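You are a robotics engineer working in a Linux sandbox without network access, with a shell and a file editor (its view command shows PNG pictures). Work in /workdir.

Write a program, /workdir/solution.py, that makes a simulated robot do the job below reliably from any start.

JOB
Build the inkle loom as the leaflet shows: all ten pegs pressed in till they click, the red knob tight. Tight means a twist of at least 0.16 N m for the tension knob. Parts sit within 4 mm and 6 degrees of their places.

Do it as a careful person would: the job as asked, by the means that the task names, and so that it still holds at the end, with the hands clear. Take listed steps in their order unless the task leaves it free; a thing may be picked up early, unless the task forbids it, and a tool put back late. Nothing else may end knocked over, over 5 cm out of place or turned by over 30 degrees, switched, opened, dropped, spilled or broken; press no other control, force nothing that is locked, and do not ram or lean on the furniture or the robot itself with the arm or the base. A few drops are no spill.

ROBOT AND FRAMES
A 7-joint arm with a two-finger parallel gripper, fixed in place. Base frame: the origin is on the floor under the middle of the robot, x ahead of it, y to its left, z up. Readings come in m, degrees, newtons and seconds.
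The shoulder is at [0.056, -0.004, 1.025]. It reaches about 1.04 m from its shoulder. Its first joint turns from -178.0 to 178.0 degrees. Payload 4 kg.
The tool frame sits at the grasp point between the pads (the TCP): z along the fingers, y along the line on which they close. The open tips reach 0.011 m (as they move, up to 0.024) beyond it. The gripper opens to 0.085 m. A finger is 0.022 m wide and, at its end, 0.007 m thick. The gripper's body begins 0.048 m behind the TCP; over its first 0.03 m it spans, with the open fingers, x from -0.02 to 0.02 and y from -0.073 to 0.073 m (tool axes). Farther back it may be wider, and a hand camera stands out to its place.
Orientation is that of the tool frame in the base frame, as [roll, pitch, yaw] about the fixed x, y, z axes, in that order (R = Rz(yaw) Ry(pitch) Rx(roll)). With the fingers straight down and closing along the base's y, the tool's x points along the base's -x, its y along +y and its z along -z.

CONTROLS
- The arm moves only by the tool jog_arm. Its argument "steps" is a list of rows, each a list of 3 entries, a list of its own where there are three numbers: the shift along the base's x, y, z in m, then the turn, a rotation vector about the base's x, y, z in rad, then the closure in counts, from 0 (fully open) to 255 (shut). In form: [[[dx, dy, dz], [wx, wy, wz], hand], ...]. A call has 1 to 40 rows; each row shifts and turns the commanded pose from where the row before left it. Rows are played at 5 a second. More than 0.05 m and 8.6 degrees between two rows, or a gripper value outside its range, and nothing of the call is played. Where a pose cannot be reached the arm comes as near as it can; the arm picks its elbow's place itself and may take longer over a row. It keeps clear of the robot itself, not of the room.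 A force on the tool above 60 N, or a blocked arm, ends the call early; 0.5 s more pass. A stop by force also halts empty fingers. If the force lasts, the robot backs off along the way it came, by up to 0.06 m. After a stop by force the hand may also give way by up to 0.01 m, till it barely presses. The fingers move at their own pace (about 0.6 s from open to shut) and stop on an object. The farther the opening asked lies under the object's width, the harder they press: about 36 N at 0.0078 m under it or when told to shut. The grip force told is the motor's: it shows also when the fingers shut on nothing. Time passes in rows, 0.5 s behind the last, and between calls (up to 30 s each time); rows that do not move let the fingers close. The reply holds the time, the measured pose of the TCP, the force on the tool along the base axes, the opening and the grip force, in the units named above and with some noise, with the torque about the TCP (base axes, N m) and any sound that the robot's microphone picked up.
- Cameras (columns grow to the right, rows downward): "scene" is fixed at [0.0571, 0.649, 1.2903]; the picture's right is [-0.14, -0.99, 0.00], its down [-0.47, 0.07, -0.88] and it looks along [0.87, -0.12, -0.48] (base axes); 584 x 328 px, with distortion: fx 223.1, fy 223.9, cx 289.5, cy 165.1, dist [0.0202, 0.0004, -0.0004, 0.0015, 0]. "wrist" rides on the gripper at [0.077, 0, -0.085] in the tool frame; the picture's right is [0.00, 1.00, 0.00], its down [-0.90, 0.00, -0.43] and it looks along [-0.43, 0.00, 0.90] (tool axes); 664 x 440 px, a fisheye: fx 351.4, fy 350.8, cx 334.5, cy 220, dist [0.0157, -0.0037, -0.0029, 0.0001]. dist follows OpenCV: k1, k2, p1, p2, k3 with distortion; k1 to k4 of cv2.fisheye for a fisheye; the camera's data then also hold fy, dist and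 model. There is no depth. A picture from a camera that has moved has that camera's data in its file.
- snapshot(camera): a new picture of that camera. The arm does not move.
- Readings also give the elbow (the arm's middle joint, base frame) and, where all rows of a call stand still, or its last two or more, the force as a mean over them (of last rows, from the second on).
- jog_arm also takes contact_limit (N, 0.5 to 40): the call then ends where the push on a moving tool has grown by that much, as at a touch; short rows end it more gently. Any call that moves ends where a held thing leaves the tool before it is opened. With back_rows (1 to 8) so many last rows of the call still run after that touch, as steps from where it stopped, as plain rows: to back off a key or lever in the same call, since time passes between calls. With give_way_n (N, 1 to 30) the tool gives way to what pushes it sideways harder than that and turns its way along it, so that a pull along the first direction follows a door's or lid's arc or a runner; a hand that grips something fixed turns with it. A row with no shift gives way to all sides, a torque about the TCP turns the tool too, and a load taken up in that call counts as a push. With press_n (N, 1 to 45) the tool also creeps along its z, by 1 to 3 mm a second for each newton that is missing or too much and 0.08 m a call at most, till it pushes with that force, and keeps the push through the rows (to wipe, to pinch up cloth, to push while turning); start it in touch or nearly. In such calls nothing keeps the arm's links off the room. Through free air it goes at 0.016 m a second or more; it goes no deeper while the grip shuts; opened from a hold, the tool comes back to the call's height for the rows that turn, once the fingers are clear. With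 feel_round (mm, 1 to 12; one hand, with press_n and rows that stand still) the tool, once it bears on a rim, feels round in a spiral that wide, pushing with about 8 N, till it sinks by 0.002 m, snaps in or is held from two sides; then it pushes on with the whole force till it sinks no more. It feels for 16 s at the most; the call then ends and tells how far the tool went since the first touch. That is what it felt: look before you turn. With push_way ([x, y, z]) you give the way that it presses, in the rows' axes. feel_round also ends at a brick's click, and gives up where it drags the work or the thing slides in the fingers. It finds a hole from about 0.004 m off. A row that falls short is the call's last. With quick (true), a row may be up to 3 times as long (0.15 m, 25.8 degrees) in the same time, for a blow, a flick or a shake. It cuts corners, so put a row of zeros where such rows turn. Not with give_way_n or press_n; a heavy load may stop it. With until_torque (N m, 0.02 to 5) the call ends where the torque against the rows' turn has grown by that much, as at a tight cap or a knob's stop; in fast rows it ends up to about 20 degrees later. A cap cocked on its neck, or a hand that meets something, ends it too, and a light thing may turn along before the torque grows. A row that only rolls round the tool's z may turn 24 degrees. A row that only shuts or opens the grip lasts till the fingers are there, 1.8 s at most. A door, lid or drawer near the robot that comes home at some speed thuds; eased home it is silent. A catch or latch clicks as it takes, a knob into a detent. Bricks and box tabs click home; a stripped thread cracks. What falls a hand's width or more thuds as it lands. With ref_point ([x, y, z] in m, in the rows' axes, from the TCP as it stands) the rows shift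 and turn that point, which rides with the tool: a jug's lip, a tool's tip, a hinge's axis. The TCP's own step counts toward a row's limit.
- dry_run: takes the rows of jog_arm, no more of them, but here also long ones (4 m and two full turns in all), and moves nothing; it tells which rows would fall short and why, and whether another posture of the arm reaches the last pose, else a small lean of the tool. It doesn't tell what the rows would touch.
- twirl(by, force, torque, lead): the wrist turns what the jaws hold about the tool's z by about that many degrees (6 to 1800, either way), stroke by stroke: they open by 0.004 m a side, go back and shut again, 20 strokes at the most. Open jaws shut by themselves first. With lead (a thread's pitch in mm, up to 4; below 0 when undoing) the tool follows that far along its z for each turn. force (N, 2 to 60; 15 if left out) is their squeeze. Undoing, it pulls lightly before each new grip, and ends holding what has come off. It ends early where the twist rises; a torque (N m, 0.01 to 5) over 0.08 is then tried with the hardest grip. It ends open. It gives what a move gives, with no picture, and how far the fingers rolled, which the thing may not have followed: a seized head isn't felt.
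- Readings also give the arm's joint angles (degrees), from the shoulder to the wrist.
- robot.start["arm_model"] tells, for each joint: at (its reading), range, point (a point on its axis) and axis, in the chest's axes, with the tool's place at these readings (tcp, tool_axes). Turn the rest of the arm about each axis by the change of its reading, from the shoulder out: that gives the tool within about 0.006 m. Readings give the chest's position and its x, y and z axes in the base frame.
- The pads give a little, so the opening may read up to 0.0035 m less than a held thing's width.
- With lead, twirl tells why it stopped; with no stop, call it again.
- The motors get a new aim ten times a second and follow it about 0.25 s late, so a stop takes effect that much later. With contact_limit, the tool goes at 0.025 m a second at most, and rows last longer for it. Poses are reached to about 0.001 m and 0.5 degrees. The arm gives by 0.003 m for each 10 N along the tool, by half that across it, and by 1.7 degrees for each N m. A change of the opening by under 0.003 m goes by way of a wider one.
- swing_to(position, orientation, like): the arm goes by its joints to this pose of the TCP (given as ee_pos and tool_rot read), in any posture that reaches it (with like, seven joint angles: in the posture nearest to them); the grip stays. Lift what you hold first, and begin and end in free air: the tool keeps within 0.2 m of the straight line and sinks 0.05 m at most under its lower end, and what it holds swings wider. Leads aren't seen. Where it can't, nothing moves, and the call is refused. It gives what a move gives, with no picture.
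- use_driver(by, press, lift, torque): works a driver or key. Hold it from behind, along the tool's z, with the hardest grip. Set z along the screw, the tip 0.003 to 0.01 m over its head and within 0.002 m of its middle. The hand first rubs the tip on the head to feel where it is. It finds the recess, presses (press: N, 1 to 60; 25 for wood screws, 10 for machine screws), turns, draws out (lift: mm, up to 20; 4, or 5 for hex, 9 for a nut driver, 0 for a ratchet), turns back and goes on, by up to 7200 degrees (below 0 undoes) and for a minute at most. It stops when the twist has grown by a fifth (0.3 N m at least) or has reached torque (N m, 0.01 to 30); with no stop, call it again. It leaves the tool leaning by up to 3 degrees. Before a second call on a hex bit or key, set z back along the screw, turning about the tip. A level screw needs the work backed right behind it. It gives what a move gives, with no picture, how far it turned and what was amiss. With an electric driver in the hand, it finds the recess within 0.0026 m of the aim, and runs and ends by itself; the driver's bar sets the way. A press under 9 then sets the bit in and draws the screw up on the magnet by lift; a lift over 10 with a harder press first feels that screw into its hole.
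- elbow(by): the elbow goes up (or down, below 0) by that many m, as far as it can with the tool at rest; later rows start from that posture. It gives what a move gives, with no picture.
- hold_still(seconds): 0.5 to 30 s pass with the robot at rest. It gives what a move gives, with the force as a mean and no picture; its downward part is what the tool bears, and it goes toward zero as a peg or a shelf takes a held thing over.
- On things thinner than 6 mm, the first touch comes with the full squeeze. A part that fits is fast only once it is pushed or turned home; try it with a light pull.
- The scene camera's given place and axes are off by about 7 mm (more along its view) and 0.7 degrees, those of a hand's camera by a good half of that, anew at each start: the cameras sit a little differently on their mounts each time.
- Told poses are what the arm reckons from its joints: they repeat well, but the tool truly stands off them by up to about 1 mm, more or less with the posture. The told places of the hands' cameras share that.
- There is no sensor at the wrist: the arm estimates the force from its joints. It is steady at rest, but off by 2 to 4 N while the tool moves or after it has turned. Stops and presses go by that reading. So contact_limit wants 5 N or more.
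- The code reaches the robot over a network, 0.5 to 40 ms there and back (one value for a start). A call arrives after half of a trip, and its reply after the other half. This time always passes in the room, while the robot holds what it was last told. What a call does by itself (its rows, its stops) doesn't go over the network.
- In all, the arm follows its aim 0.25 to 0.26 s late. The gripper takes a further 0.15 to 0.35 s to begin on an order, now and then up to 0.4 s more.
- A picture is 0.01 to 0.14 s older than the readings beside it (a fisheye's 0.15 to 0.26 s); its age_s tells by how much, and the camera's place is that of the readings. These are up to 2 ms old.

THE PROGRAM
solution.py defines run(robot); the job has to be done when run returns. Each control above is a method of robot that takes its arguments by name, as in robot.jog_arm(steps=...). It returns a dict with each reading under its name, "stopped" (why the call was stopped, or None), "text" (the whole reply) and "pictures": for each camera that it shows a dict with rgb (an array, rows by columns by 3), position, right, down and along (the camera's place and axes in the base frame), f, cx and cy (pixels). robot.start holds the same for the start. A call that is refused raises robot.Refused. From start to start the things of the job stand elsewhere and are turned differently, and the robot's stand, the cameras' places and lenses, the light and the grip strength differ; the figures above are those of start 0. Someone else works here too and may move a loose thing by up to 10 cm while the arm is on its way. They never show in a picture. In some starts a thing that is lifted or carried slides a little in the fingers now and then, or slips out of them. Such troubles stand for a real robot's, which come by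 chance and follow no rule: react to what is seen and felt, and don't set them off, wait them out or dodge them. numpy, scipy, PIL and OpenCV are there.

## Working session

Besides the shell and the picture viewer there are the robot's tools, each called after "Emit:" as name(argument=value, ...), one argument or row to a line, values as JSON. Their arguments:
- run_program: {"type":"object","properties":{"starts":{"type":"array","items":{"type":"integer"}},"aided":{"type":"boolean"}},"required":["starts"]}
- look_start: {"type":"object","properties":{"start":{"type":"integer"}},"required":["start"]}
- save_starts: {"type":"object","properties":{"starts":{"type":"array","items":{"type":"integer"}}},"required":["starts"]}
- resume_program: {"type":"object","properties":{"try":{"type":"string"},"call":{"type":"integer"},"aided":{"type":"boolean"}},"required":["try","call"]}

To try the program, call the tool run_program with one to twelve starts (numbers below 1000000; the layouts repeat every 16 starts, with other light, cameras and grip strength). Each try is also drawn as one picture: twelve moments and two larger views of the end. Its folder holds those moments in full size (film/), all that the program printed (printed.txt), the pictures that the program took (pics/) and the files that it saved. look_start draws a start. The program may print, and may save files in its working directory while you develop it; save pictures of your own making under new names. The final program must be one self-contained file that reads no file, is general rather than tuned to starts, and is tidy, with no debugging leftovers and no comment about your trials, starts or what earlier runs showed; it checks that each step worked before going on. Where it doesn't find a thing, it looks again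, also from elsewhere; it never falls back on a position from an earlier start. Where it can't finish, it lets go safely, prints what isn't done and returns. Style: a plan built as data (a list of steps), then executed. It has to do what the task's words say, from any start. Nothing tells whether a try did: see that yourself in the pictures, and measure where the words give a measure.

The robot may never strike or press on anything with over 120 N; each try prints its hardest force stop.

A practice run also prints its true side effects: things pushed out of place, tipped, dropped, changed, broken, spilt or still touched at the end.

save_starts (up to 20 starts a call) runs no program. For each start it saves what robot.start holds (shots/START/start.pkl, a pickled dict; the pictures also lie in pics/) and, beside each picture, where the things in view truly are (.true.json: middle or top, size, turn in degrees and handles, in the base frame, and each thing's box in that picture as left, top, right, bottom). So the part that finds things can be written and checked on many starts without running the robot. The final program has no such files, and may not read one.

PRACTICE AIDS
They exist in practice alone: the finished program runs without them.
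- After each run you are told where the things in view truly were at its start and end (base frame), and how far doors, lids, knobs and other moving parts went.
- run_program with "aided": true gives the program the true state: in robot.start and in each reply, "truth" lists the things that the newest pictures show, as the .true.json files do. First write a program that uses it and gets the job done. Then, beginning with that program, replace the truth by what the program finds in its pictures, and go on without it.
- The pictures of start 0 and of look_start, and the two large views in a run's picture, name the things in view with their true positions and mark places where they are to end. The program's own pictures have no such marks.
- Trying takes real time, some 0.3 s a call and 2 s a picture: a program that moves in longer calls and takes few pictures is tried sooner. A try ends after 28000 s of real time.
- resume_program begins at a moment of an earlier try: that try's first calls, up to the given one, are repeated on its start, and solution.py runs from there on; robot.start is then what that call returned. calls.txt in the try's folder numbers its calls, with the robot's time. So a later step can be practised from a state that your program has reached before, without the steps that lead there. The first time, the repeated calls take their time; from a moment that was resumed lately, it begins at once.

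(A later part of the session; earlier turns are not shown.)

```bash
cd /workdir; cat src/p3_vision.py src/p4_arm.py
```

```text
# ---------------------------------------------------------------- seeing

# Logarithms of red over green, blue over green and green, all against the mat's colour; then their spreads.
COLOURS = {
    "mat": ((0.0, 0.0, -0.1), (0.10, 0.10, 0.8)),
    "table": ((0.31, 0.22, 0.2), (0.07, 0.06, 0.6)),
    "wood": ((0.46, -0.01, 0.3), (0.07, 0.06, 0.25)),
    "brown": ((0.57, 0.07, -0.55), (0.09, 0.09, 0.3)),
    "brass": ((0.50, -0.48, 0.2), (0.14, 0.14, 0.4)),
    "red": ((1.20, 0.28, -0.5), (0.28, 0.12, 0.5)),
    "dark": ((0.35, 0.10, -1.7), (0.40, 0.40, 0.4)),
}


def resample(image, pixels):
    pixels = np.asarray(pixels, np.float32)
    return cv2.remap(image, pixels[..., 0], pixels[..., 1], cv2.INTER_LINEAR)


def greenish(rgb):
    return (rgb[..., 1] > 1.08 * rgb[..., 0] + 2) & (rgb[..., 1] > 1.08 * rgb[..., 2] + 2) & (rgb[..., 1] > 40)


class Camera:
    """What is learnt about the wrist camera: how it really sits on its mount and how it shows the mat."""

    def __init__(self):
        self.correction = np.eye(4)
        self.green = None


class Picture:
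    def __init__(self, data, tool, width, camera):
        self.rgb = cv2.GaussianBlur(np.asarray(data["rgb"], np.float32), (0, 0), 0.6)
        self.told = frame(data["position"], np.array(data["along"]), np.array(data["right"]))
        self.focus, self.centre = np.array([data["f"], data["fy"]]), np.array([data["cx"], data["cy"]])
        self.bend = np.r_[data["dist"][::-1], 1]
        self.tool, self.width, self.camera = tool, width, camera
        self.classes = None
        self.mask_fingers()

    @property
    def pose(self):
        return self.told @ self.camera.correction

    def lens(self, points):
        """The pixels of points given in the camera's frame."""
        off = norm(points[..., :2], axis=-1, keepdims=True) + 1e-12
        angle = np.arctan2(off, points[..., 2:])
        return points[..., :2] / off * angle * np.polyval(self.bend, np.minimum(angle, 1.3) ** 2) * self.focus + self.centre

    def project(self, points):
        return self.lens(carry(inv(self.pose), points))

    def shows(self, point):
        return resample(self.free, self.project(point)[None, None]).min() > 0.9

    def mask_fingers(self):
        self.free = np.zeros(self.rgb.shape[:2], np.float32)
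        self.free[2:-2, 2:-2] = 1
        for low, high in finger_boxes(self.width):
            pixels = self.project(carry(self.tool, box_points(low - 0.0007, high + 0.0007, 0.01)))
            cv2.fillConvexPoly(self.free, cv2.convexHull(pixels.round().astype(np.int32)), 0)

    def colour(self, name):
        """For each pixel, how likely it is to be of a colour."""
        if self.classes is None:
            green = greenish(self.rgb) & (self.free > 0)
            if green.sum() > 8000 or self.camera.green is None:
                self.camera.green = np.median(self.rgb[green], 0) if green.any() else np.full(3, 128.0)
            logs = np.log((self.rgb + 4) / (self.camera.green + 4))
            tone = np.stack([logs[..., 0] - logs[..., 1], logs[..., 2] - logs[..., 1], logs[..., 1]], -1)
            odds, burnt = {}, self.rgb[..., 0] > 249
            for kind, (mean, spread) in COLOURS.items():
                off = (tone - mean) / spread
                off[..., 0] = np.where(burnt & (off[..., 0] < 0), off[..., 0] / 4, off[..., 0])
                odds[kind] = (1 + (off ** 2).sum(-1) / 4) ** -4
            odds["mat"] *= ~burnt
            total = sum(odds.values()) + 0.002
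            self.classes = {kind: np.float32(value / total) for kind, value in odds.items()}
            self.classes["hole"] = self.classes["dark"] + self.classes["brown"]
        return self.classes[name]

    def match(self, shape, T, reach, others=()):
        """Finds the picture's edges near those of a shape at T.

        Gives the edge points in the shape's frame, their image normals, the pixels found and their weights.
        """
        eye = self.pose[:3, 3]
        rows = shape.seen_from(carry(inv(T), eye))
        points = carry(T, rows[:, :3])
        pixels = self.project(points)
        along = self.project(points + rows[:, 3:6] @ T[:3, :3].T * 1e-4) - pixels
        normals = unit(along) @ [[0, 1], [-1, 0]] * np.where(rows[:, 8:9] < 0, -1, 1)
        shown = np.ones(len(rows), bool)
        for other, place in others:
            shown &= ~other.hides(carry(inv(place), eye), carry(inv(place), points), -0.001)
        if len(rows):
            shown &= resample(self.free, pixels[:, None] + normals[:, None] * [[-1.5], [0], [1.5]]).min(-1) > 0.99
        rows, pixels, normals = rows[shown], pixels[shown], normals[shown]
        if len(rows) < 6:
            return np.zeros((0, 3)), np.zeros((0, 2)), np.zeros((0, 2)), np.zeros(0)
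        steps = np.arange(-reach - 4, reach + 4.1, 0.5)
        lines = pixels[:, None] + normals[:, None] * steps[:, None]
        aside = normals[:, None, ::-1] * (0.8, -0.8)
        profile = (resample(self.rgb, lines + aside) + resample(self.rgb, lines - aside)) / 2
        change, steps = profile[:, 2:] - profile[:, :-2], steps[1:-1]
        strength = norm(change, axis=-1) * np.sqrt(150 / (profile[:, 1:-1].mean(-1) + 20)).clip(1, 1.7)
        strength[(rows[:, 12:] > 0) & (change.sum(-1) > 0)] = 0
        index = np.arange(len(rows))
        grid = np.stack(np.meshgrid(*[np.arange(-reach, reach + 0.1, 1)] * 2), -1).reshape(-1, 2)
        grid = grid[norm(grid, axis=-1) <= reach]
        slots = np.round((grid @ normals.T - steps[0]) * 2).astype(int)
        support = (strength / (strength + 25))[index, slots].mean(-1) - 0.02 * (norm(grid, axis=-1) / (reach + 1)) ** 2
        expected = normals @ grid[support.argmax()]
        peaks = np.zeros_like(strength)
        middle = strength[:, 1:-1]
        peaks[:, 1:-1] = middle * (middle >= strength[:, :-2]) * (middle > strength[:, 2:])
        best = (peaks * np.exp(-0.5 * ((steps - expected[:, None]) / min(2.5, 1.2 + reach / 4)) ** 2)).argmax(-1)
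        best = best.clip(1, len(steps) - 2)
        before, top, after = (strength[index, best + k] for k in (-1, 0, 1))
        found = steps[best] + 0.25 * (after - before) / np.maximum(2 * top - before - after, 1e-3)
        weights = np.clip((peaks[index, best] - 4) / 20, 0, 1) * (np.abs(found - expected) < 4)
        return rows[:, :3], normals, pixels + normals * found[:, None], weights

    def misfit(self, T, points, normals, pixels):
        """Pixel distances of matched points, with their slopes by the shape's pose and by the camera's."""
        relative = inv(self.pose) @ T
        seen = carry(relative, points)
        here = self.lens(seen)
        slope = np.stack([((self.lens(seen + 1e-5 * axis) - here) * normals).sum(-1) / 1e-5 for axis in np.eye(3)], -1)
        own = slope @ relative[:3, :3]
        return (((here - pixels) * normals).sum(-1), np.c_[own, np.radians(np.cross(points, own))],
                -np.c_[slope, np.radians(np.cross(seen, slope))])


@dataclass
class Fit:
    pose: np.ndarray
    support: float
    count: int

    def merit(self):
        """Edges that were found speak for the pose, and those that were not against it."""
        return self.count * (self.support - 0.5)


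def fit(shape, start, pictures, slack, reaches=(8, 4, 2, 1), others=(), about=np.eye(4), calibrate=False):
    """Moves a shape from start till its edges lie on those of the pictures.

    slack is how far it is expected to move along and round the axes of about, a frame fixed in the shape. With
    calibrate, the camera's place on its mount is found along with it.
    """
    T, camera = start.copy(), pictures[0].camera
    sway = np.eye(12)
    sway[:3, :3] = sway[3:6, 3:6] = about[:3, :3].T
    sway[:3, 3:6] = about[:3, :3].T @ np.radians(np.cross(np.eye(3), about[:3, 3])).T
    sway /= np.r_[slack, np.multiply((0.004,) * 3 + (0.5,) * 3, 1 if calibrate else 1e-6)][:, None]
    stiffness = sway.T @ sway
    if shape.round_about is not None:
        stiffness[3 + shape.round_about, 3 + shape.round_about] += 1e6
    errors = weights = np.zeros(0)
    for reach in reaches:
        matches = [picture.match(shape, T, reach, others) for picture in pictures]
        weights = np.concatenate([match[3] for match in matches])
        for width in (reach + 2, reach / 2 + 1, reach / 4 + 0.5, reach / 8 + 0.4):
            parts = [picture.misfit(T, *match[:3]) for picture, match in zip(pictures, matches)]
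            errors = np.concatenate([part[0] for part in parts])
            slopes = np.vstack([np.c_[part[1], part[2]] for part in parts])
            trust = weights / (1 + (errors / width) ** 2) ** 2 * 0.3
            moved = inv(start) @ T
            drift = np.r_[moved[:3, 3], turn_between(np.eye(4), moved), np.zeros(6)]
            step = -np.linalg.solve(slopes.T * trust @ slopes + stiffness,
                                    slopes.T * trust @ errors + stiffness @ drift)
            T = T @ pose(step[:3], step[3:6])
            if calibrate:
                camera.correction = camera.correction @ pose(step[6:9], step[9:])
    nearest = min(norm(picture.pose[:3, 3] - T[:3, 3]) for picture in pictures)
    on_edge = np.minimum(1, 3 * weights) * (np.abs(errors) < max(1.2, shape.rough * pictures[0].focus[0] / nearest))
    return Fit(T, on_edge.sum() / max(len(on_edge), 1), len(on_edge))


def knob_spin(picture, T):
    """How the knob at T is turned, up to whole lobes; read off the part of its rim that has no wall behind it."""
    angles = np.arange(0, 360, 30 / KNOB_LOBES)
    out = np.c_[cos(angles), sin(angles), 0 * angles]
    rings = out * np.arange(0.013, 0.018, 0.0004)[:, None, None] + Z * 0.008
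    redness = (np.log(resample(picture.rgb, picture.project(carry(T, rings))) + 4) @ (1, -2, 1)).mean(0)
    ripple = redness - np.mean([np.roll(redness, k) for k in range(-6, 6)], 0)
    clear = np.clip(0.5 - 4 * (unit(carry(inv(T), picture.pose[:3, 3]) - rings.mean(0)) * out).sum(-1), 0, 1)
    return np.angle((clear * ripple) @ np.exp(1j * KNOB_LOBES * np.radians(angles)), deg=True) / KNOB_LOBES


def make_patterns():
    """How each part looks from above: the height of its top over its origin, and patches of colour with weights."""
    patterns = {
        "base": (0, [(rectangle(-0.175, 0.175, -0.05, 0.05), "wood", 0.8)]
                 + [(rectangle(x - 0.018, x + 0.018, 0.014, 0.026), "hole", 0.1) for x in MORTISE_X.values()]),
        "block": (0.011, [(rectangle(-0.033, 0.033, -0.017, 0.017), "wood", 0.6),
                          (rectangle(0.017, 0.027, -0.075, -0.022), "brown", 0.4),
                          (rectangle(-0.007, 0.007, -0.003, 0.003), "hole", 0.1)]),
        "washer": (0.001, [(arc(0, 0, 0.013), "brass", 1.1)]),
        "knob": (0.004, [(arc(0, 0, 0.015), "red", 1.2)]),
        "peg": (0.002, [(rectangle(-0.006, 0.006, -0.069, 0.009), "brown", 1.1)])}
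    for name, length in POST_LENGTH.items():
        holes = [(arc(0, y, 0.004), "hole", 0.1) for y in peg_holes(name)[-2:]]
        holes += [(arc(0, 0.056, 0.004), "hole", 0.1), (arc(0, 0.017, 0.005), "hole", -0.2)]
        patterns[name] = (POST_FACE, [(rectangle(-0.02, 0.02, 0, length), "wood", 0.8)] + holes)
    return patterns


PATTERNS = make_patterns()


def kernels(patches, middle, yaw, cell):
    """Filters, one for each colour, that answer to the patches and not to the same colour round about them."""
    half = int(max(norm(outline - middle, axis=-1).max() for outline, _, _ in patches) / cell) + 6
    filters = {}
    for outline, colour, weight in patches:
        corners = (outline - middle) @ [[cos(yaw), sin(yaw)], [-sin(yaw), cos(yaw)]] / cell + half
        patch = cv2.fillConvexPoly(np.zeros((2 * half + 1,) * 2, np.float32), (corners * 16).astype(np.int32), 1, 8, 4)
        answer = patch / patch.sum()
        if colour != "hole":
            rim = cv2.dilate(patch, np.ones((7, 7))) - cv2.dilate(patch, np.ones((3, 3)))
            answer -= rim / rim.sum()
        filters[colour] = filters.get(colour, 0) + answer * weight
    return filters


def plan_view(pictures, ground, colours, others):
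    """Maps of colours over points on a level, merged from the pictures that show them best, without known things."""
    maps, total = dict.fromkeys(colours, 0), 1e-3
    for picture in pictures:
        free = picture.free.copy()
        for other, place in others:
            for low, high in other.boxes:
                outline = picture.project(carry(place, box_points(low, high, 0.02)))
                cv2.fillConvexPoly(free, cv2.convexHull(outline.round().astype(np.int32)), 0)
        pixels, sight = picture.project(ground), picture.pose[:3, 3] - ground
        weight = resample(free, pixels) * np.maximum(unit(sight)[..., 2] - 0.4, 0) ** 4 / (sight ** 2).sum(-1)
        for colour in colours:
            maps[colour] += weight * resample(picture.colour(colour), pixels)
        total += weight
    return {colour: np.float32(maps[colour] / total) for colour in colours}


def spot(name, pictures, around, span, others=(), count=3):
    """Likely poses of a part that lies flat round about a point and at its height, as (score, pose), best first."""
    top, patches = PATTERNS[name]
    cell = 0.004 if name == "base" else 0.0025
    xs, ys = (np.arange(-span, span, cell) + at for at in around[:2])
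    ground = np.stack(np.broadcast_arrays(xs[None], ys[:, None], around[2] + top), -1)
    maps = plan_view(pictures, ground, {colour for _, colour, _ in patches}, others)
    outline = patches[0][0]
    middle, length = outline.mean(0), np.ptp(outline, axis=0).max()
    yaws = [0] if name in ("washer", "knob") else np.arange(0, 180 if name == "peg" else 360, min(8, 1.2 / length))
    scores = np.array([sum(cv2.filter2D(maps[colour], -1, kernel, borderType=cv2.BORDER_CONSTANT)
                           for colour, kernel in kernels(patches, middle, yaw, cell).items()) for yaw in yaws])
    best, found = scores.max(0), []
    for _ in range(count):
        row, column = np.unravel_index(best.argmax(), best.shape)
        T = pose((xs[column], ys[row], around[2]), Z * yaws[scores[:, row, column].argmax()])
        found.append((best[row, column], T @ pose(np.r_[-middle, 0])))
        cv2.circle(best, (int(column), int(row)), int(0.025 / cell), -1, -1)
    return found



# ---------------------------------------------------------------- the arm and the room it moves in

class Trouble(Exception):
    """Something went otherwise than planned; the step may be tried again."""


class Arm:
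    """The robot's controls, in terms of poses: aim is the one commanded and pose the one measured.

    The fingers go to self.opening during every move.
    """

    def __init__(self, robot):
        self.robot, self.kinematics, self.camera = robot, Kinematics(robot.start), Camera()
        self.opening, self.heard = FULLY_OPEN, ""
        self.read(robot.start)
        self.aim = self.pose
        self.first_picture = Picture(robot.start["pictures"]["wrist"], self.pose, self.width, self.camera)
        self.mount = inv(self.pose) @ self.first_picture.told

    def read(self, reply):
        self.pose = pose(reply["ee_pos"])
        self.pose[:3, :3] = Rotation.from_euler("xyz", reply["tool_rot"], degrees=True).as_matrix()
        self.joints, self.width = np.array(reply["joint angles"]), reply["grip_width"]
        self.force, self.torque = np.array(reply.get("mean force", reply["force"])), np.array(reply["ft_torque"])
        self.stopped = reply["stopped"]
        self.heard += str(reply.get("heard", ""))

    def play(self, path=(), still=0, **options):
        """Takes the tool through poses, a row for each, and rests for still rows; tells whether nothing stopped it."""
        closure, path = int(255 * (1 - self.opening / FULLY_OPEN)), [self.aim, *path]
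        path += path[-1:] * still
        rows = [[(B[:3, 3] - A[:3, 3]).tolist(), np.radians(turn_between(A, B)).round(7).tolist(), closure]
                for A, B in zip(path, path[1:])]
        for first in range(0, len(rows), 40):
            self.read(self.robot.jog_arm(steps=rows[first:first + 40], **options))
            self.aim = self.pose if self.stopped or "press_n" in options else path[min(first + 40, len(rows))]
            if self.stopped:
                return False
        return True

    def run(self, path):
        if not self.play(between(self.aim, path[0]) + path[1:]):
            raise Trouble(f"a move was cut short ({self.stopped})")
        if norm(self.pose[:3, 3] - path[-1][:3, 3]) > 0.012 or norm(turn_between(self.pose, path[-1])) > 4:
            raise Trouble("the arm did not get where it was sent")

    def go(self, *poses):
        self.run(through(self.aim, *poses))

    def feel(self, T, limit=9):
        """Moves slowly to a pose; tells whether it got there without touching anything."""
        return self.play(between(self.aim, T, 0.004), contact_limit=limit)

    def grip(self, opening):
        self.opening = opening
        self.play(still=1)

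    def swing(self, T, joints):
        """Goes to a pose by the joints; tells whether the robot found a way."""
        angles = Rotation.from_matrix(T[:3, :3]).as_euler("xyz", degrees=True).tolist()
        try:
            self.read(self.robot.swing_to(position=T[:3, 3].tolist(), orientation=angles, like=joints.tolist()))
        except self.robot.Refused:
            return False
        self.aim = self.pose if self.stopped else T
        return True

    def trim(self):
        """Takes out the drift between the aim and the pose that the arm has come to rest at, a third at a time."""
        place, off = self.aim[:3, 3], self.pose[:3, 3] - self.aim[:3, 3]
        self.aim = shifted(turned(self.aim, place, turn_between(self.aim, self.pose) / 3), off / 3)

    def picture(self):
        self.play(still=1)
        self.trim()
        return Picture(self.robot.snapshot(camera="wrist")["pictures"]["wrist"], self.pose, self.width, self.camera)

    def outward(self, place):
        """The level direction from the shoulder to a place."""
        return unit((place - self.kinematics.shoulder) * (1, 1, 0))


def kind_of(name):
    return "peg" if name.startswith("peg") else name


def shape_of(name):
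    return SHAPES[kind_of(name)]


@dataclass
class Room:
    """Where things are: loose parts in the robot's frame, fitted parts in the base's, and what stands round them."""
    base: np.ndarray = None
    mat: np.ndarray = None
    loose: dict = field(default_factory=dict)
    fitted: dict = field(default_factory=dict)
    fixtures: dict = field(default_factory=dict)

    def lay_out(self, mat):
        """Notes the mat, the table under it and the space behind it, where the leaflet stands."""
        half = np.array(MAT_SIZE) / 2
        self.mat = mat
        self.fixtures = {
            "mat": (Shape(1).box((*-half[:2], -1), (*half[:2], 0)), mat),
            "table": (Shape(1).box((-2, -0.4, -1), (2, 1, -MAT_SIZE[2])), mat),
            "leaflet": (Shape(1).box((-0.45, 0, 0), (0.45, 1, 0.27)), mat @ pose(Y * (half[1] + 0.02), X * -12))}

    def note_cradles(self):
        """A peg or washer that lies raised above the mat has its rack or plinth under it."""
        for name, T in self.loose.items():
            place = carry(inv(self.mat), T[:3, 3])
            if kind_of(name) == "peg" and place[2] > 0.0095:
                self.fixtures[f"rack of {name}"] = RACK, frame(T[:3, 3], Z, np.cross(T[:3, 1], Z))
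            if name == "washer" and place[2] > 0.005:
                self.fixtures["plinth"] = PLINTH, self.mat @ pose(place)

    def things(self, *but):
        places = {**self.loose, **{name: self.base @ T for name, T in self.fitted.items()}, "base": self.base}
        return [(shape_of(name), T) for name, T in places.items() if name not in but and T is not None]

    def gap(self, path, points, *but):
        """How far points that ride along a path keep from everything, up to 0.03."""
        cloud, least = np.concatenate([carry(T, points) for T in path]), 0.03
        for shape, T in self.things(*but) + [thing for name, thing in self.fixtures.items() if name not in but]:
            for low, high in shape.boxes:
                top = T[2, 3] + np.maximum(T[2, :3] * low, T[2, :3] * high).sum()
                near = carry(inv(T), cloud[cloud[:, 2] < top + least])
                least = np.maximum(low - near, near - high).max(-1).min(initial=least)
        return least


NO_LOAD = np.zeros((0, 3))


class Pilot:
    """Takes the hand from place to place without touching anything; load is what it holds, as points of the tool."""

    def __init__(self, arm, room):
        self.arm, self.room, self.kinematics = arm, room, arm.kinematics
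        self.load = NO_LOAD

    def routes(self, A, B, points, *but):
        """Clear paths from A to B for points that ride with the tool, the shortest first."""
        needed = min(0.02, self.room.gap([A, B], points, *but) - 0.001)
        paths = []
        for laps in (0, 1, -1):
            paths.append(between(A, B, laps=laps))
            for rise, pull in itertools.product((0.01, 0.06, 0.12, 0.2), (0, 0.1)):
                height = max(A[2, 3], B[2, 3]) + rise
                first, last = (shifted(T, Z * (height - T[2, 3]) - pull * self.arm.outward(T[:3, 3])) for T in (A, B))
                paths.append(between(A, first) + between(first, last, laps=laps) + between(last, B))
        for path in sorted(paths, key=len):
            if self.kinematics.ease(path[len(path) // 2]) > -20 and self.room.gap(path, points, *but) > needed:
                yield path

    def try_route(self, goal, ahead, points, wanted):
        """Follows the first route that leaves the joints the wanted margin, if there is one."""
        now = self.kinematics.margin(self.arm.joints)
        for path in itertools.islice(self.routes(self.arm.aim, goal, points), 12):
            margins = self.kinematics.follow(self.arm.joints, path + ahead)[:, 0]
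            if margins.min() > min(4, wanted, now - 1) and margins[len(path) - 1:].min() > wanted:
                self.arm.run(path)
                return True
        return False

    def travel(self, goal, ahead=()):
        """Goes to a pose, in a posture from which the poses ahead can be reached."""
        points, ahead = np.vstack([hand_points(max(self.arm.width, self.arm.opening)), self.load]), list(ahead)
        best = self.kinematics.follow(self.kinematics.postures(goal), [goal] + ahead).min(0).max()
        if self.try_route(goal, ahead, points, 0 if len(self.load) else np.clip(best - 3, 0, 10)):
            return
        self.change_posture(goal, ahead, points)
        if not self.try_route(goal, ahead, points, np.clip(best - 5, 0, 8)) and not self.try_route(goal, ahead, points, -2):
            raise Trouble("there is no way to go on from here")

    def parked(self, T):
        """The pose moved to above everything, at an easy distance from the shoulder."""
        place = self.kinematics.shoulder + self.arm.outward(T[:3, 3]) * (0.42 + 0.15 * sin(tilt_of(T)))
        place[2] = T[2, 3] if self.room.mat is None else self.room.mat[2, 3] + 0.33
        return shifted(T, place - T[:3, 3])

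    def change_posture(self, goal, ahead, points):
        """Parks the hand and swings into the posture that best suits what is to come."""
        if not self.try_route(self.parked(self.arm.pose), [], points, -2):
            self.arm.go(shifted(self.arm.pose, Z * 0.08))
        there = self.parked(goal)
        postures = self.kinematics.postures(there)
        margins = self.kinematics.follow(postures, [there] + between(there, goal) + ahead).min(0)
        merits = (np.minimum(margins, 20) - np.abs(postures - self.arm.joints).max(-1) / 30
                  - np.abs(self.kinematics.SWIVELS) / 15)
        for joints in postures[np.argsort(-merits)]:
            if self.arm.swing(there, joints):
                return

    def viewpoints(self, at, distance, aside, ahead, roll):
        """Poses of the tool from which the camera sees a point much as asked, the closest to that first."""
        out = self.arm.outward(at)
        left, points = np.cross(Z, out), np.vstack([hand_points(FULLY_OPEN), self.load])
        choices = itertools.product((1, 1.3, 1.7), (0, 10, -10, 20, -20, 30, 40, 50, 60), (0, 30, -30, 60, -60))
        for farther, lean, twist in sorted(choices, key=lambda c: 80 * c[0] + abs(c[1]) + abs(c[2]) / 4):
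            sight = unit(out * np.tan(np.radians(min(ahead + lean, 65))) + left * np.tan(np.radians(aside)) - Z)
            right = out * sin(roll + twist) - left * cos(roll + twist)
            T = frame(at - sight * distance * farther, sight, right) @ inv(self.arm.mount)
            if self.kinematics.ease(T) > 14 and self.room.gap([T], points) > 0.02:
                yield T

    def look(self, at, distance=0.22, aside=0, ahead=0, roll=0):
        """A picture of a point from above, the line of sight leaning aside and ahead by about so much."""
        arm = self.arm
        choices = list(itertools.islice(self.viewpoints(at, distance, aside, ahead, roll), 8))
        if not choices:
            raise Trouble("the camera cannot be brought to look there")
        direct = (T for T in choices if self.kinematics.follow(arm.joints, between(arm.aim, T)).min() > 10)
        if not len(self.load):
            arm.opening = FULLY_OPEN
        self.travel(next(direct, choices[0]))
        return arm.picture()
```

```bash
cd /workdir; cat src/p5_scout.py src/p6_plan.py
```

```text
# ---------------------------------------------------------------- finding things

BENCH_HEIGHTS = np.arange(0.64, 0.90, 0.03)
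REST_HEIGHT = {"tall post": POST_FACE, "medium post": POST_FACE, "short post": POST_FACE,
               "block": 0.011, "washer": 0.001, "knob": 0.008, "peg": 0.007}
# How much higher a part may lie: on its rack, on its plinth or beside the mat.
OTHER_HEIGHT = {"peg": 0.005, "washer": 0.008, "knob": -0.008}
# Where along the base the camera looks, from how far, leaning aside and ahead by how much, and how it is rolled.
CALIBRATION_VIEWS = [(0.2, 0.34, 0, 0, 0), (0, 0.22, -20, 0, 90), (0, 0.22, 0, 25, 0),
                     (0, 0.22, 20, 0, -90), (0, 0.22, 0, -8, 0), (-0.2, 0.34, 0, 0, 0)]
PEG_COUNT = sum(len(peg_holes(name)) for name in POST_LENGTH)


def middle_of(name):
    corners = np.concatenate(shape_of(name).boxes)
    return (corners.min(0) + corners.max(0)) / 2


def guesses(kind, T, anyhow):
    """The poses that a part may have when it looks like T from above."""
    turns = [0 * Z] + [Z * 180] * (kind == "peg")
    if kind == "knob":
        turns += [np.array([cos(way), sin(way), 0]) * tilt for way in range(0, 360, 45) for tilt in (45, 90)]
    elif anyhow and kind != "washer":
        turns += [X * 22, X * -22] + [Y * 20, Y * -20] * (kind != "peg")
    return [shifted(T, Z * rise) @ turned(np.eye(4), middle_of(kind), turn)
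            for turn in turns for rise in {0, OTHER_HEIGHT.get(kind, 0)}]


def look_alikes(name, T):
    """The parts that may show much the same edges as the named one at T, each with the poses in which it does."""
    turns = [0 * Z] + {"peg": [Z], "washer": [], "knob": []}.get(kind_of(name), [X, Y, Z])
    ends = {name: [T]}
    if name in POST_LENGTH:
        ends = {other: [T @ pose(Y * slide) for slide in {0, POST_LENGTH[name] - length}]
                for other, length in POST_LENGTH.items()}
    return {other: [P @ turned(np.eye(4), middle_of(other) * (other != "block"), axis * 180)
                    for P in poses for axis in turns] for other, poses in ends.items()}


def levelled(name, T):
    """The pose laid flat, if it is as flat as the camera can tell."""
    if tilt_of(T) > (2 if name in POST_LENGTH else 5):
        return T
    return frame(carry(T, middle_of(name)), Z, T[:3, 0]) @ pose(-middle_of(name))


class Scout:
    """Keeps the room up to date with the wrist camera."""

    def __init__(self, pilot):
        self.pilot, self.arm, self.room = pilot, pilot.arm, pilot.room
        self.views, self.surveys = [], 0

    def green_middle(self, picture):
        """The middle of the green that a picture shows on the bench, or None."""
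        xs = np.arange(-1.1, 1.1, 0.01)
        ground = np.stack(np.broadcast_arrays(xs[None], xs[:, None], BENCH_HEIGHTS.mean()), -1)
        pixels = picture.project(ground)
        green = greenish(resample(picture.rgb, pixels)) & (resample(picture.free, pixels) > 0.9)
        count, labels, sizes, _ = cv2.connectedComponentsWithStats(green.astype(np.uint8))
        if count < 2 or sizes[1:, 4].max() < 150:
            return None
        return ground[labels == 1 + sizes[1:, 4].argmax()].mean(0)

    def glimpse_base(self):
        """Looks down from high up, wherever green shows and then round the robot, till the base is in view."""
        ahead = self.arm.outward(self.arm.pose[:3, 3]) * 0.65 + Z * BENCH_HEIGHTS.mean()
        picture = self.arm.first_picture
        for turn in (0, 0, 40, -40, 80, -80, 130, -130):
            at = self.green_middle(picture)
            if at is None or turn:
                at = carry(pose(turn=Z * turn), ahead)
            picture = self.pilot.look(at, 0.47, ahead=15)
            spots = [spot("base", [picture], np.r_[at[:2], z], 0.45, count=1)[0] for z in BENCH_HEIGHTS]
            score, T = max(spots, key=lambda s: s[0])
            found = fit(SHAPES["base"], T, [picture], (0.02, 0.02, 0.03, 0.01, 0.01, 4), (14, 8, 4, 2, 1))
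            if score > 0.6 and found.support > 0.5:
                return found.pose
        raise Trouble("the base is nowhere to be seen")

    def find_base(self):
        """Finds the base and, from pictures all round it, how the camera sits."""
        self.room.base = self.glimpse_base()
        self.room.lay_out(self.room.base @ pose((0, -0.05, -BASE_HEIGHT)))
        pictures = [self.pilot.look(carry(self.room.base, (x, 0, 0)), *view) for x, *view in CALIBRATION_VIEWS]
        found = fit(SHAPES["base"], self.room.base, pictures, (0.02, 0.02, 0.02, 0.01, 0.01, 3),
                    (20, 14, 8, 4, 2, 1, 1), calibrate=True)
        if found.support < 0.6:
            self.arm.camera.correction = np.eye(4)
            raise Trouble("the base does not show clearly")
        self.room.base = found.pose
        self.room.lay_out(fit(SHAPES["mat"], found.pose @ pose((0, -0.05, -BASE_HEIGHT)), pictures,
                              (0.02, 0.02, 1e-5, 0.01, 0.01, 2), (14, 8, 4, 2)).pose)

    def check_base(self, picture, *others):
        """Follows the base if it has slid, or has been moved within the picture."""
        room, level = self.room, self.room.mat[2, 3] + BASE_HEIGHT

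        def refit(start):
            start = frame(np.r_[start[:2, 3], level], Z, start[:3, 0] * np.sign(start[:3, 0] @ room.base[:3, 0]))
            hiding = replace(room, base=start).things("base") + list(others)
            return fit(SHAPES["base"], start, [picture], (0.004, 0.004, 0.0007, 0.15, 0.15, 2), (10, 4, 2, 1), hiding)

        found = refit(room.base)
        if found.support < 0.75:
            starts = [room.base @ pose((x, y, 0), Z * turn)
                      for x in (-0.005, 0.005) for y in (0, 0.007, 0.014) for turn in (-6, -2, 2, 6)]
            starts += [T for _, T in spot("base", [picture], np.r_[room.base[:2, 3], level], 0.35, count=1)]
            found = max([found, *map(refit, starts)], key=lambda f: f.support * np.sqrt(f.count))
        if found.support < 0.55:
            raise Trouble("the base is not where it was")
        room.base = found.pose

    def best_fit(self, name, starts, pictures):
        """Fits a part from several starts, in the two nearest pictures; it must rest on something and in nothing."""
        shape, middle, others = shape_of(name), middle_of(name), self.room.things(name)
        at = carry(starts[0], middle)
        near = sorted(pictures, key=lambda picture: norm(picture.pose[:3, 3] - at) + (not picture.shows(at)))[:2]
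        fits = [fit(shape, T, near, (0.01, 0.01, 0.01, 8, 8, 6), reaches, others, pose(middle))
                for T in starts for reaches in ((12, 6, 3, 1), (4, 3, 2, 1))]
        for found in sorted(fits, key=Fit.merit, reverse=True):
            if found.count > 20 and -0.012 < self.room.gap([found.pose], shape.points(), name, "leaflet") < 0.02:
                return found
        return Fit(starts[0], 0, 1000)

    def recognise(self, name, pictures, around, span, count=1, anyhow=False):
        """The poses of up to count parts like the named one round about a point: flat on the mat, or lying anyhow.

        Where a post turns out to be another than the one looked for, that is noted.
        """
        room, kind, middle, found = self.room, kind_of(name), middle_of(name), []
        level = room.mat[2, 3] + REST_HEIGHT[kind]
        levels = [(level, room.things(name))] + anyhow * [(level + BASE_HEIGHT, room.things(name, "base"))]
        spots = [(score / 2, self.best_fit(name, guesses(kind, T, anyhow), pictures)) for z, hiding in levels
                 for score, T in spot(kind, pictures, np.r_[around[:2], z], span, hiding, count + 2 + 2 * anyhow)
                 if score > 0.3]
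        for likeness, rough in sorted(spots, key=lambda s: s[0] + s[1].support, reverse=True)[:count + 2]:
            if len(found) < count and all(norm(carry(T, middle) - carry(rough.pose, middle)) > 0.014 for T in found):
                fits = {other: self.best_fit(other, starts, pictures)
                        for other, starts in look_alikes(name, rough.pose).items() if other not in room.fitted}
                other = max(fits, key=lambda other: fits[other].merit())
                if likeness + fits[other].support > (0.85 if anyhow else 1.1):
                    if other == name:
                        found.append(levelled(name, fits[name].pose))
                    else:
                        room.loose.setdefault(other, levelled(other, fits[other].pose))
        return found

    def survey(self):
        """Looks over the whole mat, each time from somewhere else, and notes the loose parts, the plainest first."""
        room, sway = self.room, (0, 1, -1, 2, -2)[self.surveys % 5]
        pictures = [self.pilot.look(carry(room.mat, (x + 0.03 * sway, -0.05, 0)), 0.34, 8 * sway)
                    for x in (-0.36, -0.18, 0, 0.17, 0.34)]
        self.take_stock(pictures)
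        if not self.surveys:
            room.note_cradles()
        self.surveys += 1

    def take_stock(self, pictures):
        room = self.room
        room.loose, self.views = {}, []
        for anyhow, kind in itertools.product((False, True), REST_HEIGHT):
            names = [f"peg {i}" for i in range(PEG_COUNT)] if kind == "peg" else [kind]
            missing = [name for name in names if name not in room.loose]
            count = len(missing) - sum(kind_of(name) == kind for name in room.fitted)
            if count > 0:
                room.loose.update(zip(missing, self.recognise(kind, pictures, room.mat[:3, 3], 0.58, count, anyhow)))

    def locate(self, name):
        """Finds just where a loose part lies, from two sides; looks over the whole mat if it has gone."""
        room = self.room
        for again in range(4):
            if again:
                self.survey()
            if name in room.loose:
                at = carry(room.loose[name], middle_of(name))
                distance, stance = 0.25 if name in POST_LENGTH else 0.21, (25, 180) if kind_of(name) == "peg" else ()
                self.views = [self.pilot.look(at, distance, aside, *stance) for aside in (-17, 17)]
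                places = [room.loose[name], *(self.recognise(name, self.views, at, 0.2)
                                              or self.recognise(name, self.views, at, 0.2, anyhow=True))]
                best = max((fit(shape_of(name), T, self.views, (0.005, 0.005, 0.005, 5, 5, 5), (8, 4, 2, 1),
                                room.things(name), pose(middle_of(name))) for T in places), key=Fit.merit)
                if best.support > 0.55:
                    room.loose[name] = levelled(name, best.pose)
                    return
        raise Trouble(f"the {kind_of(name)} is nowhere to be seen")

    def confirm(self, name):
        """Checks from above that a located part is still there, and refines its pose."""
        shape, T, others, picture = shape_of(name), self.room.loose[name], self.room.things(name), self.arm.picture()
        slack, about = (0.002, 0.002, 0.002, 2, 2, 2), pose(middle_of(name))
        T = levelled(name, fit(shape, T, self.views + [picture], slack, (4, 2, 1), others, about).pose)
        now = fit(shape, T, [picture], (0.001, 0.001, 0.0002, 0.1, 0.1, 1), (4, 2, 1), others, about)
        if now.support < 0.5:
            self.views = []
            raise Trouble(f"the {kind_of(name)} has moved")
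        self.room.loose[name] = now.pose

    def check_hold(self, name, hold, picture):
        """Measures how the held part sits between the fingers, and notes that in the hold."""
        pads = hold.tool @ pose(Z * 0.016)
        found = fit(shape_of(name), picture.tool @ inv(hold.tool), [picture], (0.003, 0.0002, 0.002, 0.3, 3, 0.3),
                    (10, 4, 2, 1), about=pads)
        if found.support < 0.45:
            raise Trouble(f"the {kind_of(name)} has shifted in the fingers")
        hold.tool = inv(found.pose) @ picture.tool

    def find_hole(self, hole, held):
        """Looks along the held peg at a hole; tells how far along the base it is from its place."""
        start = self.room.base @ hole @ pose(turn=X * 90)
        slack = (0.003, 0.0001, 0.003, 0.1, 0.1, 0.1)
        found = fit(SHAPES["hole"], start, [self.arm.picture()], slack, (12, 6, 3, 1), [held])
        if found.support < 0.45 or found.count < 12:
            raise Trouble("the hole is not where it should be")
        return carry(inv(start), found.pose[:3, 3])[0]

    def check_seat(self, name, seat):
        """Checks that a part that has been let go sits where it belongs on the base; in doubt, from elsewhere too."""
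        room, shape = self.room, shape_of(name)
        for aside in (0, 20, -20):
            at = carry(room.base @ seat, middle_of(name))
            picture = self.pilot.look(at, 0.28, aside, 25) if aside else self.arm.picture()
            self.check_base(picture, (shape, room.base @ seat))
            found = fit(shape, room.base @ seat, [picture], (0.002, 0.002, 0.002, 2, 2, 2), (6, 3, 1), room.things(name))
            off = inv(room.base @ seat) @ found.pose
            if found.support > 0.68 and norm(off[:3, 3]) < 0.003 and norm(turn_between(np.eye(4), off)) < 5:
                room.loose.pop(name, None)
                room.fitted[name] = seat
                return
            if found.support > 0.68 and name not in room.fitted:
                room.loose[name] = found.pose
        raise Trouble(f"the {kind_of(name)} does not sit in its place")


# ---------------------------------------------------------------- choosing how to carry a part

HOVER = 0.07


@dataclass(eq=False)
class Hold:
    """A way to grip a part: the tool's pose in the part's frame, the width gripped and the opening to come with."""
    tool: np.ndarray
    width: float
    opening: float
    cost: float


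@dataclass(eq=False)
class Goal:
    """Where a part is to go, the shift from there to where it comes from, and poses it passes while being worked."""
    pose: np.ndarray
    lead: np.ndarray
    work: list = field(default_factory=list)
    cost: float = 0


def cost_of(choice):
    return choice.cost


def make_hold(point, heading, tilt, floor, width, play, cost):
    """A hold about a point of a level part; the fingers lean by tilt towards the heading and reach down to floor."""
    ahead = np.array([cos(heading), sin(heading), 0])
    z = ahead * sin(tilt) - Z * cos(tilt)
    depth = (-floor - 0.011 * abs(sin(tilt))) / cos(tilt) - fingertip(width)
    return Hold(frame(np.r_[point, 0] + z * depth, z, ahead), width, min(FULLY_OPEN, width + play), cost)


def holds_of(kind):
    """The holds with which a part can be moved; the cheaper, the surer."""
    if kind == "block":
        return [make_hold((0 if lengthwise else -0.004, 0), 90 * lengthwise + way, tilt, -0.0065,
                          0.066 if lengthwise else 0.034, 0.022, abs(tilt) + 10 * lengthwise + 5 * (tilt < 0))
                for lengthwise in (0, 1) for way in (0, 180) for tilt in (0, 12, -12, 24, -24)]
    if kind == "washer":
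        return [make_hold((0, 0), heading, tilt, floor - 0.011 * sin(tilt), 0.028, 0.018, 2 * tilt + cost)
                for heading in range(0, 360, 10) for tilt in (0, 8, 16) for floor, cost in ((-0.003, 0), (0, 60))]
    if kind == "knob":
        return [make_hold((0, 0), heading, tilt, floor, 0.031, 0.020, 2 * abs(tilt) + cost + 50 * (tilt < 0))
                for heading in range(0, 360, 15) for tilt in (0, 10, 20, 35, -35)
                for floor, cost in ((-0.0065, 0), (-0.003, 60))]
    if kind == "peg":
        return [make_hold((0, -0.039), heading, tilt, floor, 0.014, 0.012, extra + cost)
                for heading, tilt, extra in ((270, -15, 0), (270, -7, 20), (270, -25, 30), (270, 15, 200), (90, -15, 200))
                for floor, cost in ((-0.0095, 0), (-0.0055, 60))]
    length = POST_LENGTH[kind]
    return [make_hold((0, y), heading, tilt, floor, 0.040, 0.020, abs(tilt) / 2 + 300 * abs(y - length / 2) + cost)
            for y in np.linspace(0.025, length - 0.025, 5) for heading in (90, 270)
            for tilt in (0, 15, -15, 30, 45) for floor, cost in ((-0.006, 0), (-0.0025, 20))]


def fitting_holds(kind):
    """The holds with which a part can be put in its place."""
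    if kind in POST_LENGTH:
        y = min(POST_LENGTH[kind] - 0.022, 0.11)
        from_above = [Hold(frame(Y * (POST_LENGTH[kind] - 0.033 + fingertip(0.040)), -Y, Z * way), 0.040, 0.060, 100)
                      for way in (1, -1)]
        return from_above + [make_hold((0, y), 270, tilt, floor, 0.040, 0.020, abs(tilt - 45) + cost)
                             for tilt in (45, 37, 52) for floor, cost in ((-0.006, 0), (-0.0025, 20))]
    return [hold for hold in holds_of(kind) if hold.cost < 200 and (kind != "knob" or tilt_of(hold.tool) > 155)]


def overturned(holds):
    """The same holds on a post that lies on its face."""
    return [replace(hold, tool=pose(turn=Y * 180) @ hold.tool) for hold in holds]


class Planner:
    def __init__(self, pilot):
        self.pilot, self.arm, self.room, self.kinematics = pilot, pilot.arm, pilot.room, pilot.kinematics

    def fits_in(self, name, T, hold):
        """Whether the hand can come to a hold on a part at T, and leave it."""
        tool = T @ hold.tool
        way = [backed(tool, distance) for distance in (0, 0.015, 0.035, HOVER)]
        return (min(map(self.kinematics.ease, (tool, way[-1], shifted(tool, Z * 0.06)))) > 7
                and self.room.gap(way, hand_points(hold.opening), name) > 0.0005
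                and self.room.gap(way[:1], hand_points(hold.width), name) > 0.0005)

    def load(self, name, tool):
        return carry(inv(tool), shape_of(name).points())

    def work_path(self, goal, tool):
        return through(*(T @ tool for T in [shifted(goal.pose, goal.lead), goal.pose] + goal.work))

    def choose(self, name, T, holds, goals):
        """The best hold and goal for a part at T, with the tool's path from above the part on; or None."""
        holds = [hold for hold in holds if self.fits_in(name, T, hold)]

        def cost(pair):
            hold, goal = pair
            turns = norm(turn_between(self.arm.pose, T @ hold.tool)) + norm(turn_between(T, goal.pose))
            return hold.cost + goal.cost + turns / 15

        tries = dict.fromkeys(holds, 0)
        for hold, goal in sorted(itertools.product(holds, goals), key=cost):
            tools = [place @ hold.tool for place in [shifted(goal.pose, goal.lead)] + goal.work]
            if tries[hold] > 2 or min(map(self.kinematics.ease, tools)) < 7 or not self.fits_in(name, goal.pose, hold):
                continue
            grasp = T @ hold.tool
            hover, lifted = backed(grasp, HOVER), shifted(grasp, Z * 0.06)
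            points = np.vstack([hand_points(hold.width), self.load(name, hold.tool)])
            for route in itertools.islice(self.pilot.routes(lifted, tools[0], points, name), 5):
                path = through(hover, grasp, lifted) + route + self.work_path(goal, hold.tool)
                if self.kinematics.follow(self.kinematics.postures(hover), path).min(0).max() > 6:
                    return hold, goal, path
            tries[hold] += 1
            if sum(tries.values()) > 30:
                break
        return None

    def free_places(self, name, hold):
        """Goals on the mat where a part can be laid down and then be taken with a hold."""
        room, tool, middle = self.room, hold.tool, middle_of(name)
        points = shape_of(name).points() * (1, 1, 0)
        borne = middle + (points - middle) * (0.6 if name in POST_LENGTH else 1.5)

        def cost(T):
            facing = angle_between(T[:3, :3] @ tool[:3, 2], self.arm.outward(T[:3, 3]))
            distance = norm(carry(T, middle) - room.base[:3, 3])
            return max(0, 30 - self.kinematics.ease(T @ tool)) + facing / 3 + 30 * distance

        def on_mat(T):
            return (np.abs(carry(inv(room.mat) @ T, borne)[:, :2]) < np.array(MAT_SIZE[:2]) / 2).all()

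        def free(goal):
            return room.gap([goal.pose], points, name, "mat", "table") > 0.012 and self.fits_in(name, goal.pose, hold)

        goals, level = [], max(REST_HEIGHT[kind_of(name)], 0.0008 - carry(tool, hand_points(hold.width))[:, 2].min())
        for yaw in range(0, 360, 30):
            places = [room.mat @ pose((x, y, level), Z * yaw) @ pose(-middle)
                      for x in np.arange(-0.16, 0.4, 0.04) for y in np.arange(-0.13, 0.1, 0.04)]
            ranked = sorted((Goal(T, Z * 0.05, cost=cost(T)) for T in filter(on_mat, places)), key=cost_of)
            goals += itertools.islice(filter(free, ranked), 4)
        return goals

    def turning_hold(self, T):
        """The hold on the knob at T that lets the hand turn farthest about the stud, and how far either way."""
        out = T[:3, :3].T @ self.arm.outward(T[:3, 3])
        best = None, 0
        for tilt in (0, 10, 20, 30):
            hold = make_hold((0, 0), np.degrees(np.arctan2(out[1], out[0])), tilt, -0.0065, 0.031, 0.020, 0)
            angles, joints = np.arange(0, 161, 8), self.kinematics.postures(T @ hold.tool)[0]
            good = np.full(len(angles), self.fits_in("knob", T, hold))
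            for way in (1, -1):
                path = [T @ pose(turn=Z * way * angle) @ hold.tool for angle in angles]
                good &= self.kinematics.follow(joints, path)[:, 0] > 10
                good &= [self.kinematics.ease(P) > 10 and self.room.gap([P], WRIST_POINTS) > 0.01 for P in path]
            sweep = angles[np.logical_and.accumulate(good)].max(initial=0)
            best = max(best, (hold, sweep), key=lambda pair: pair[1])
        if best[1] < 16:
            raise Trouble("the hand has no room to turn the knob")
        return best
```

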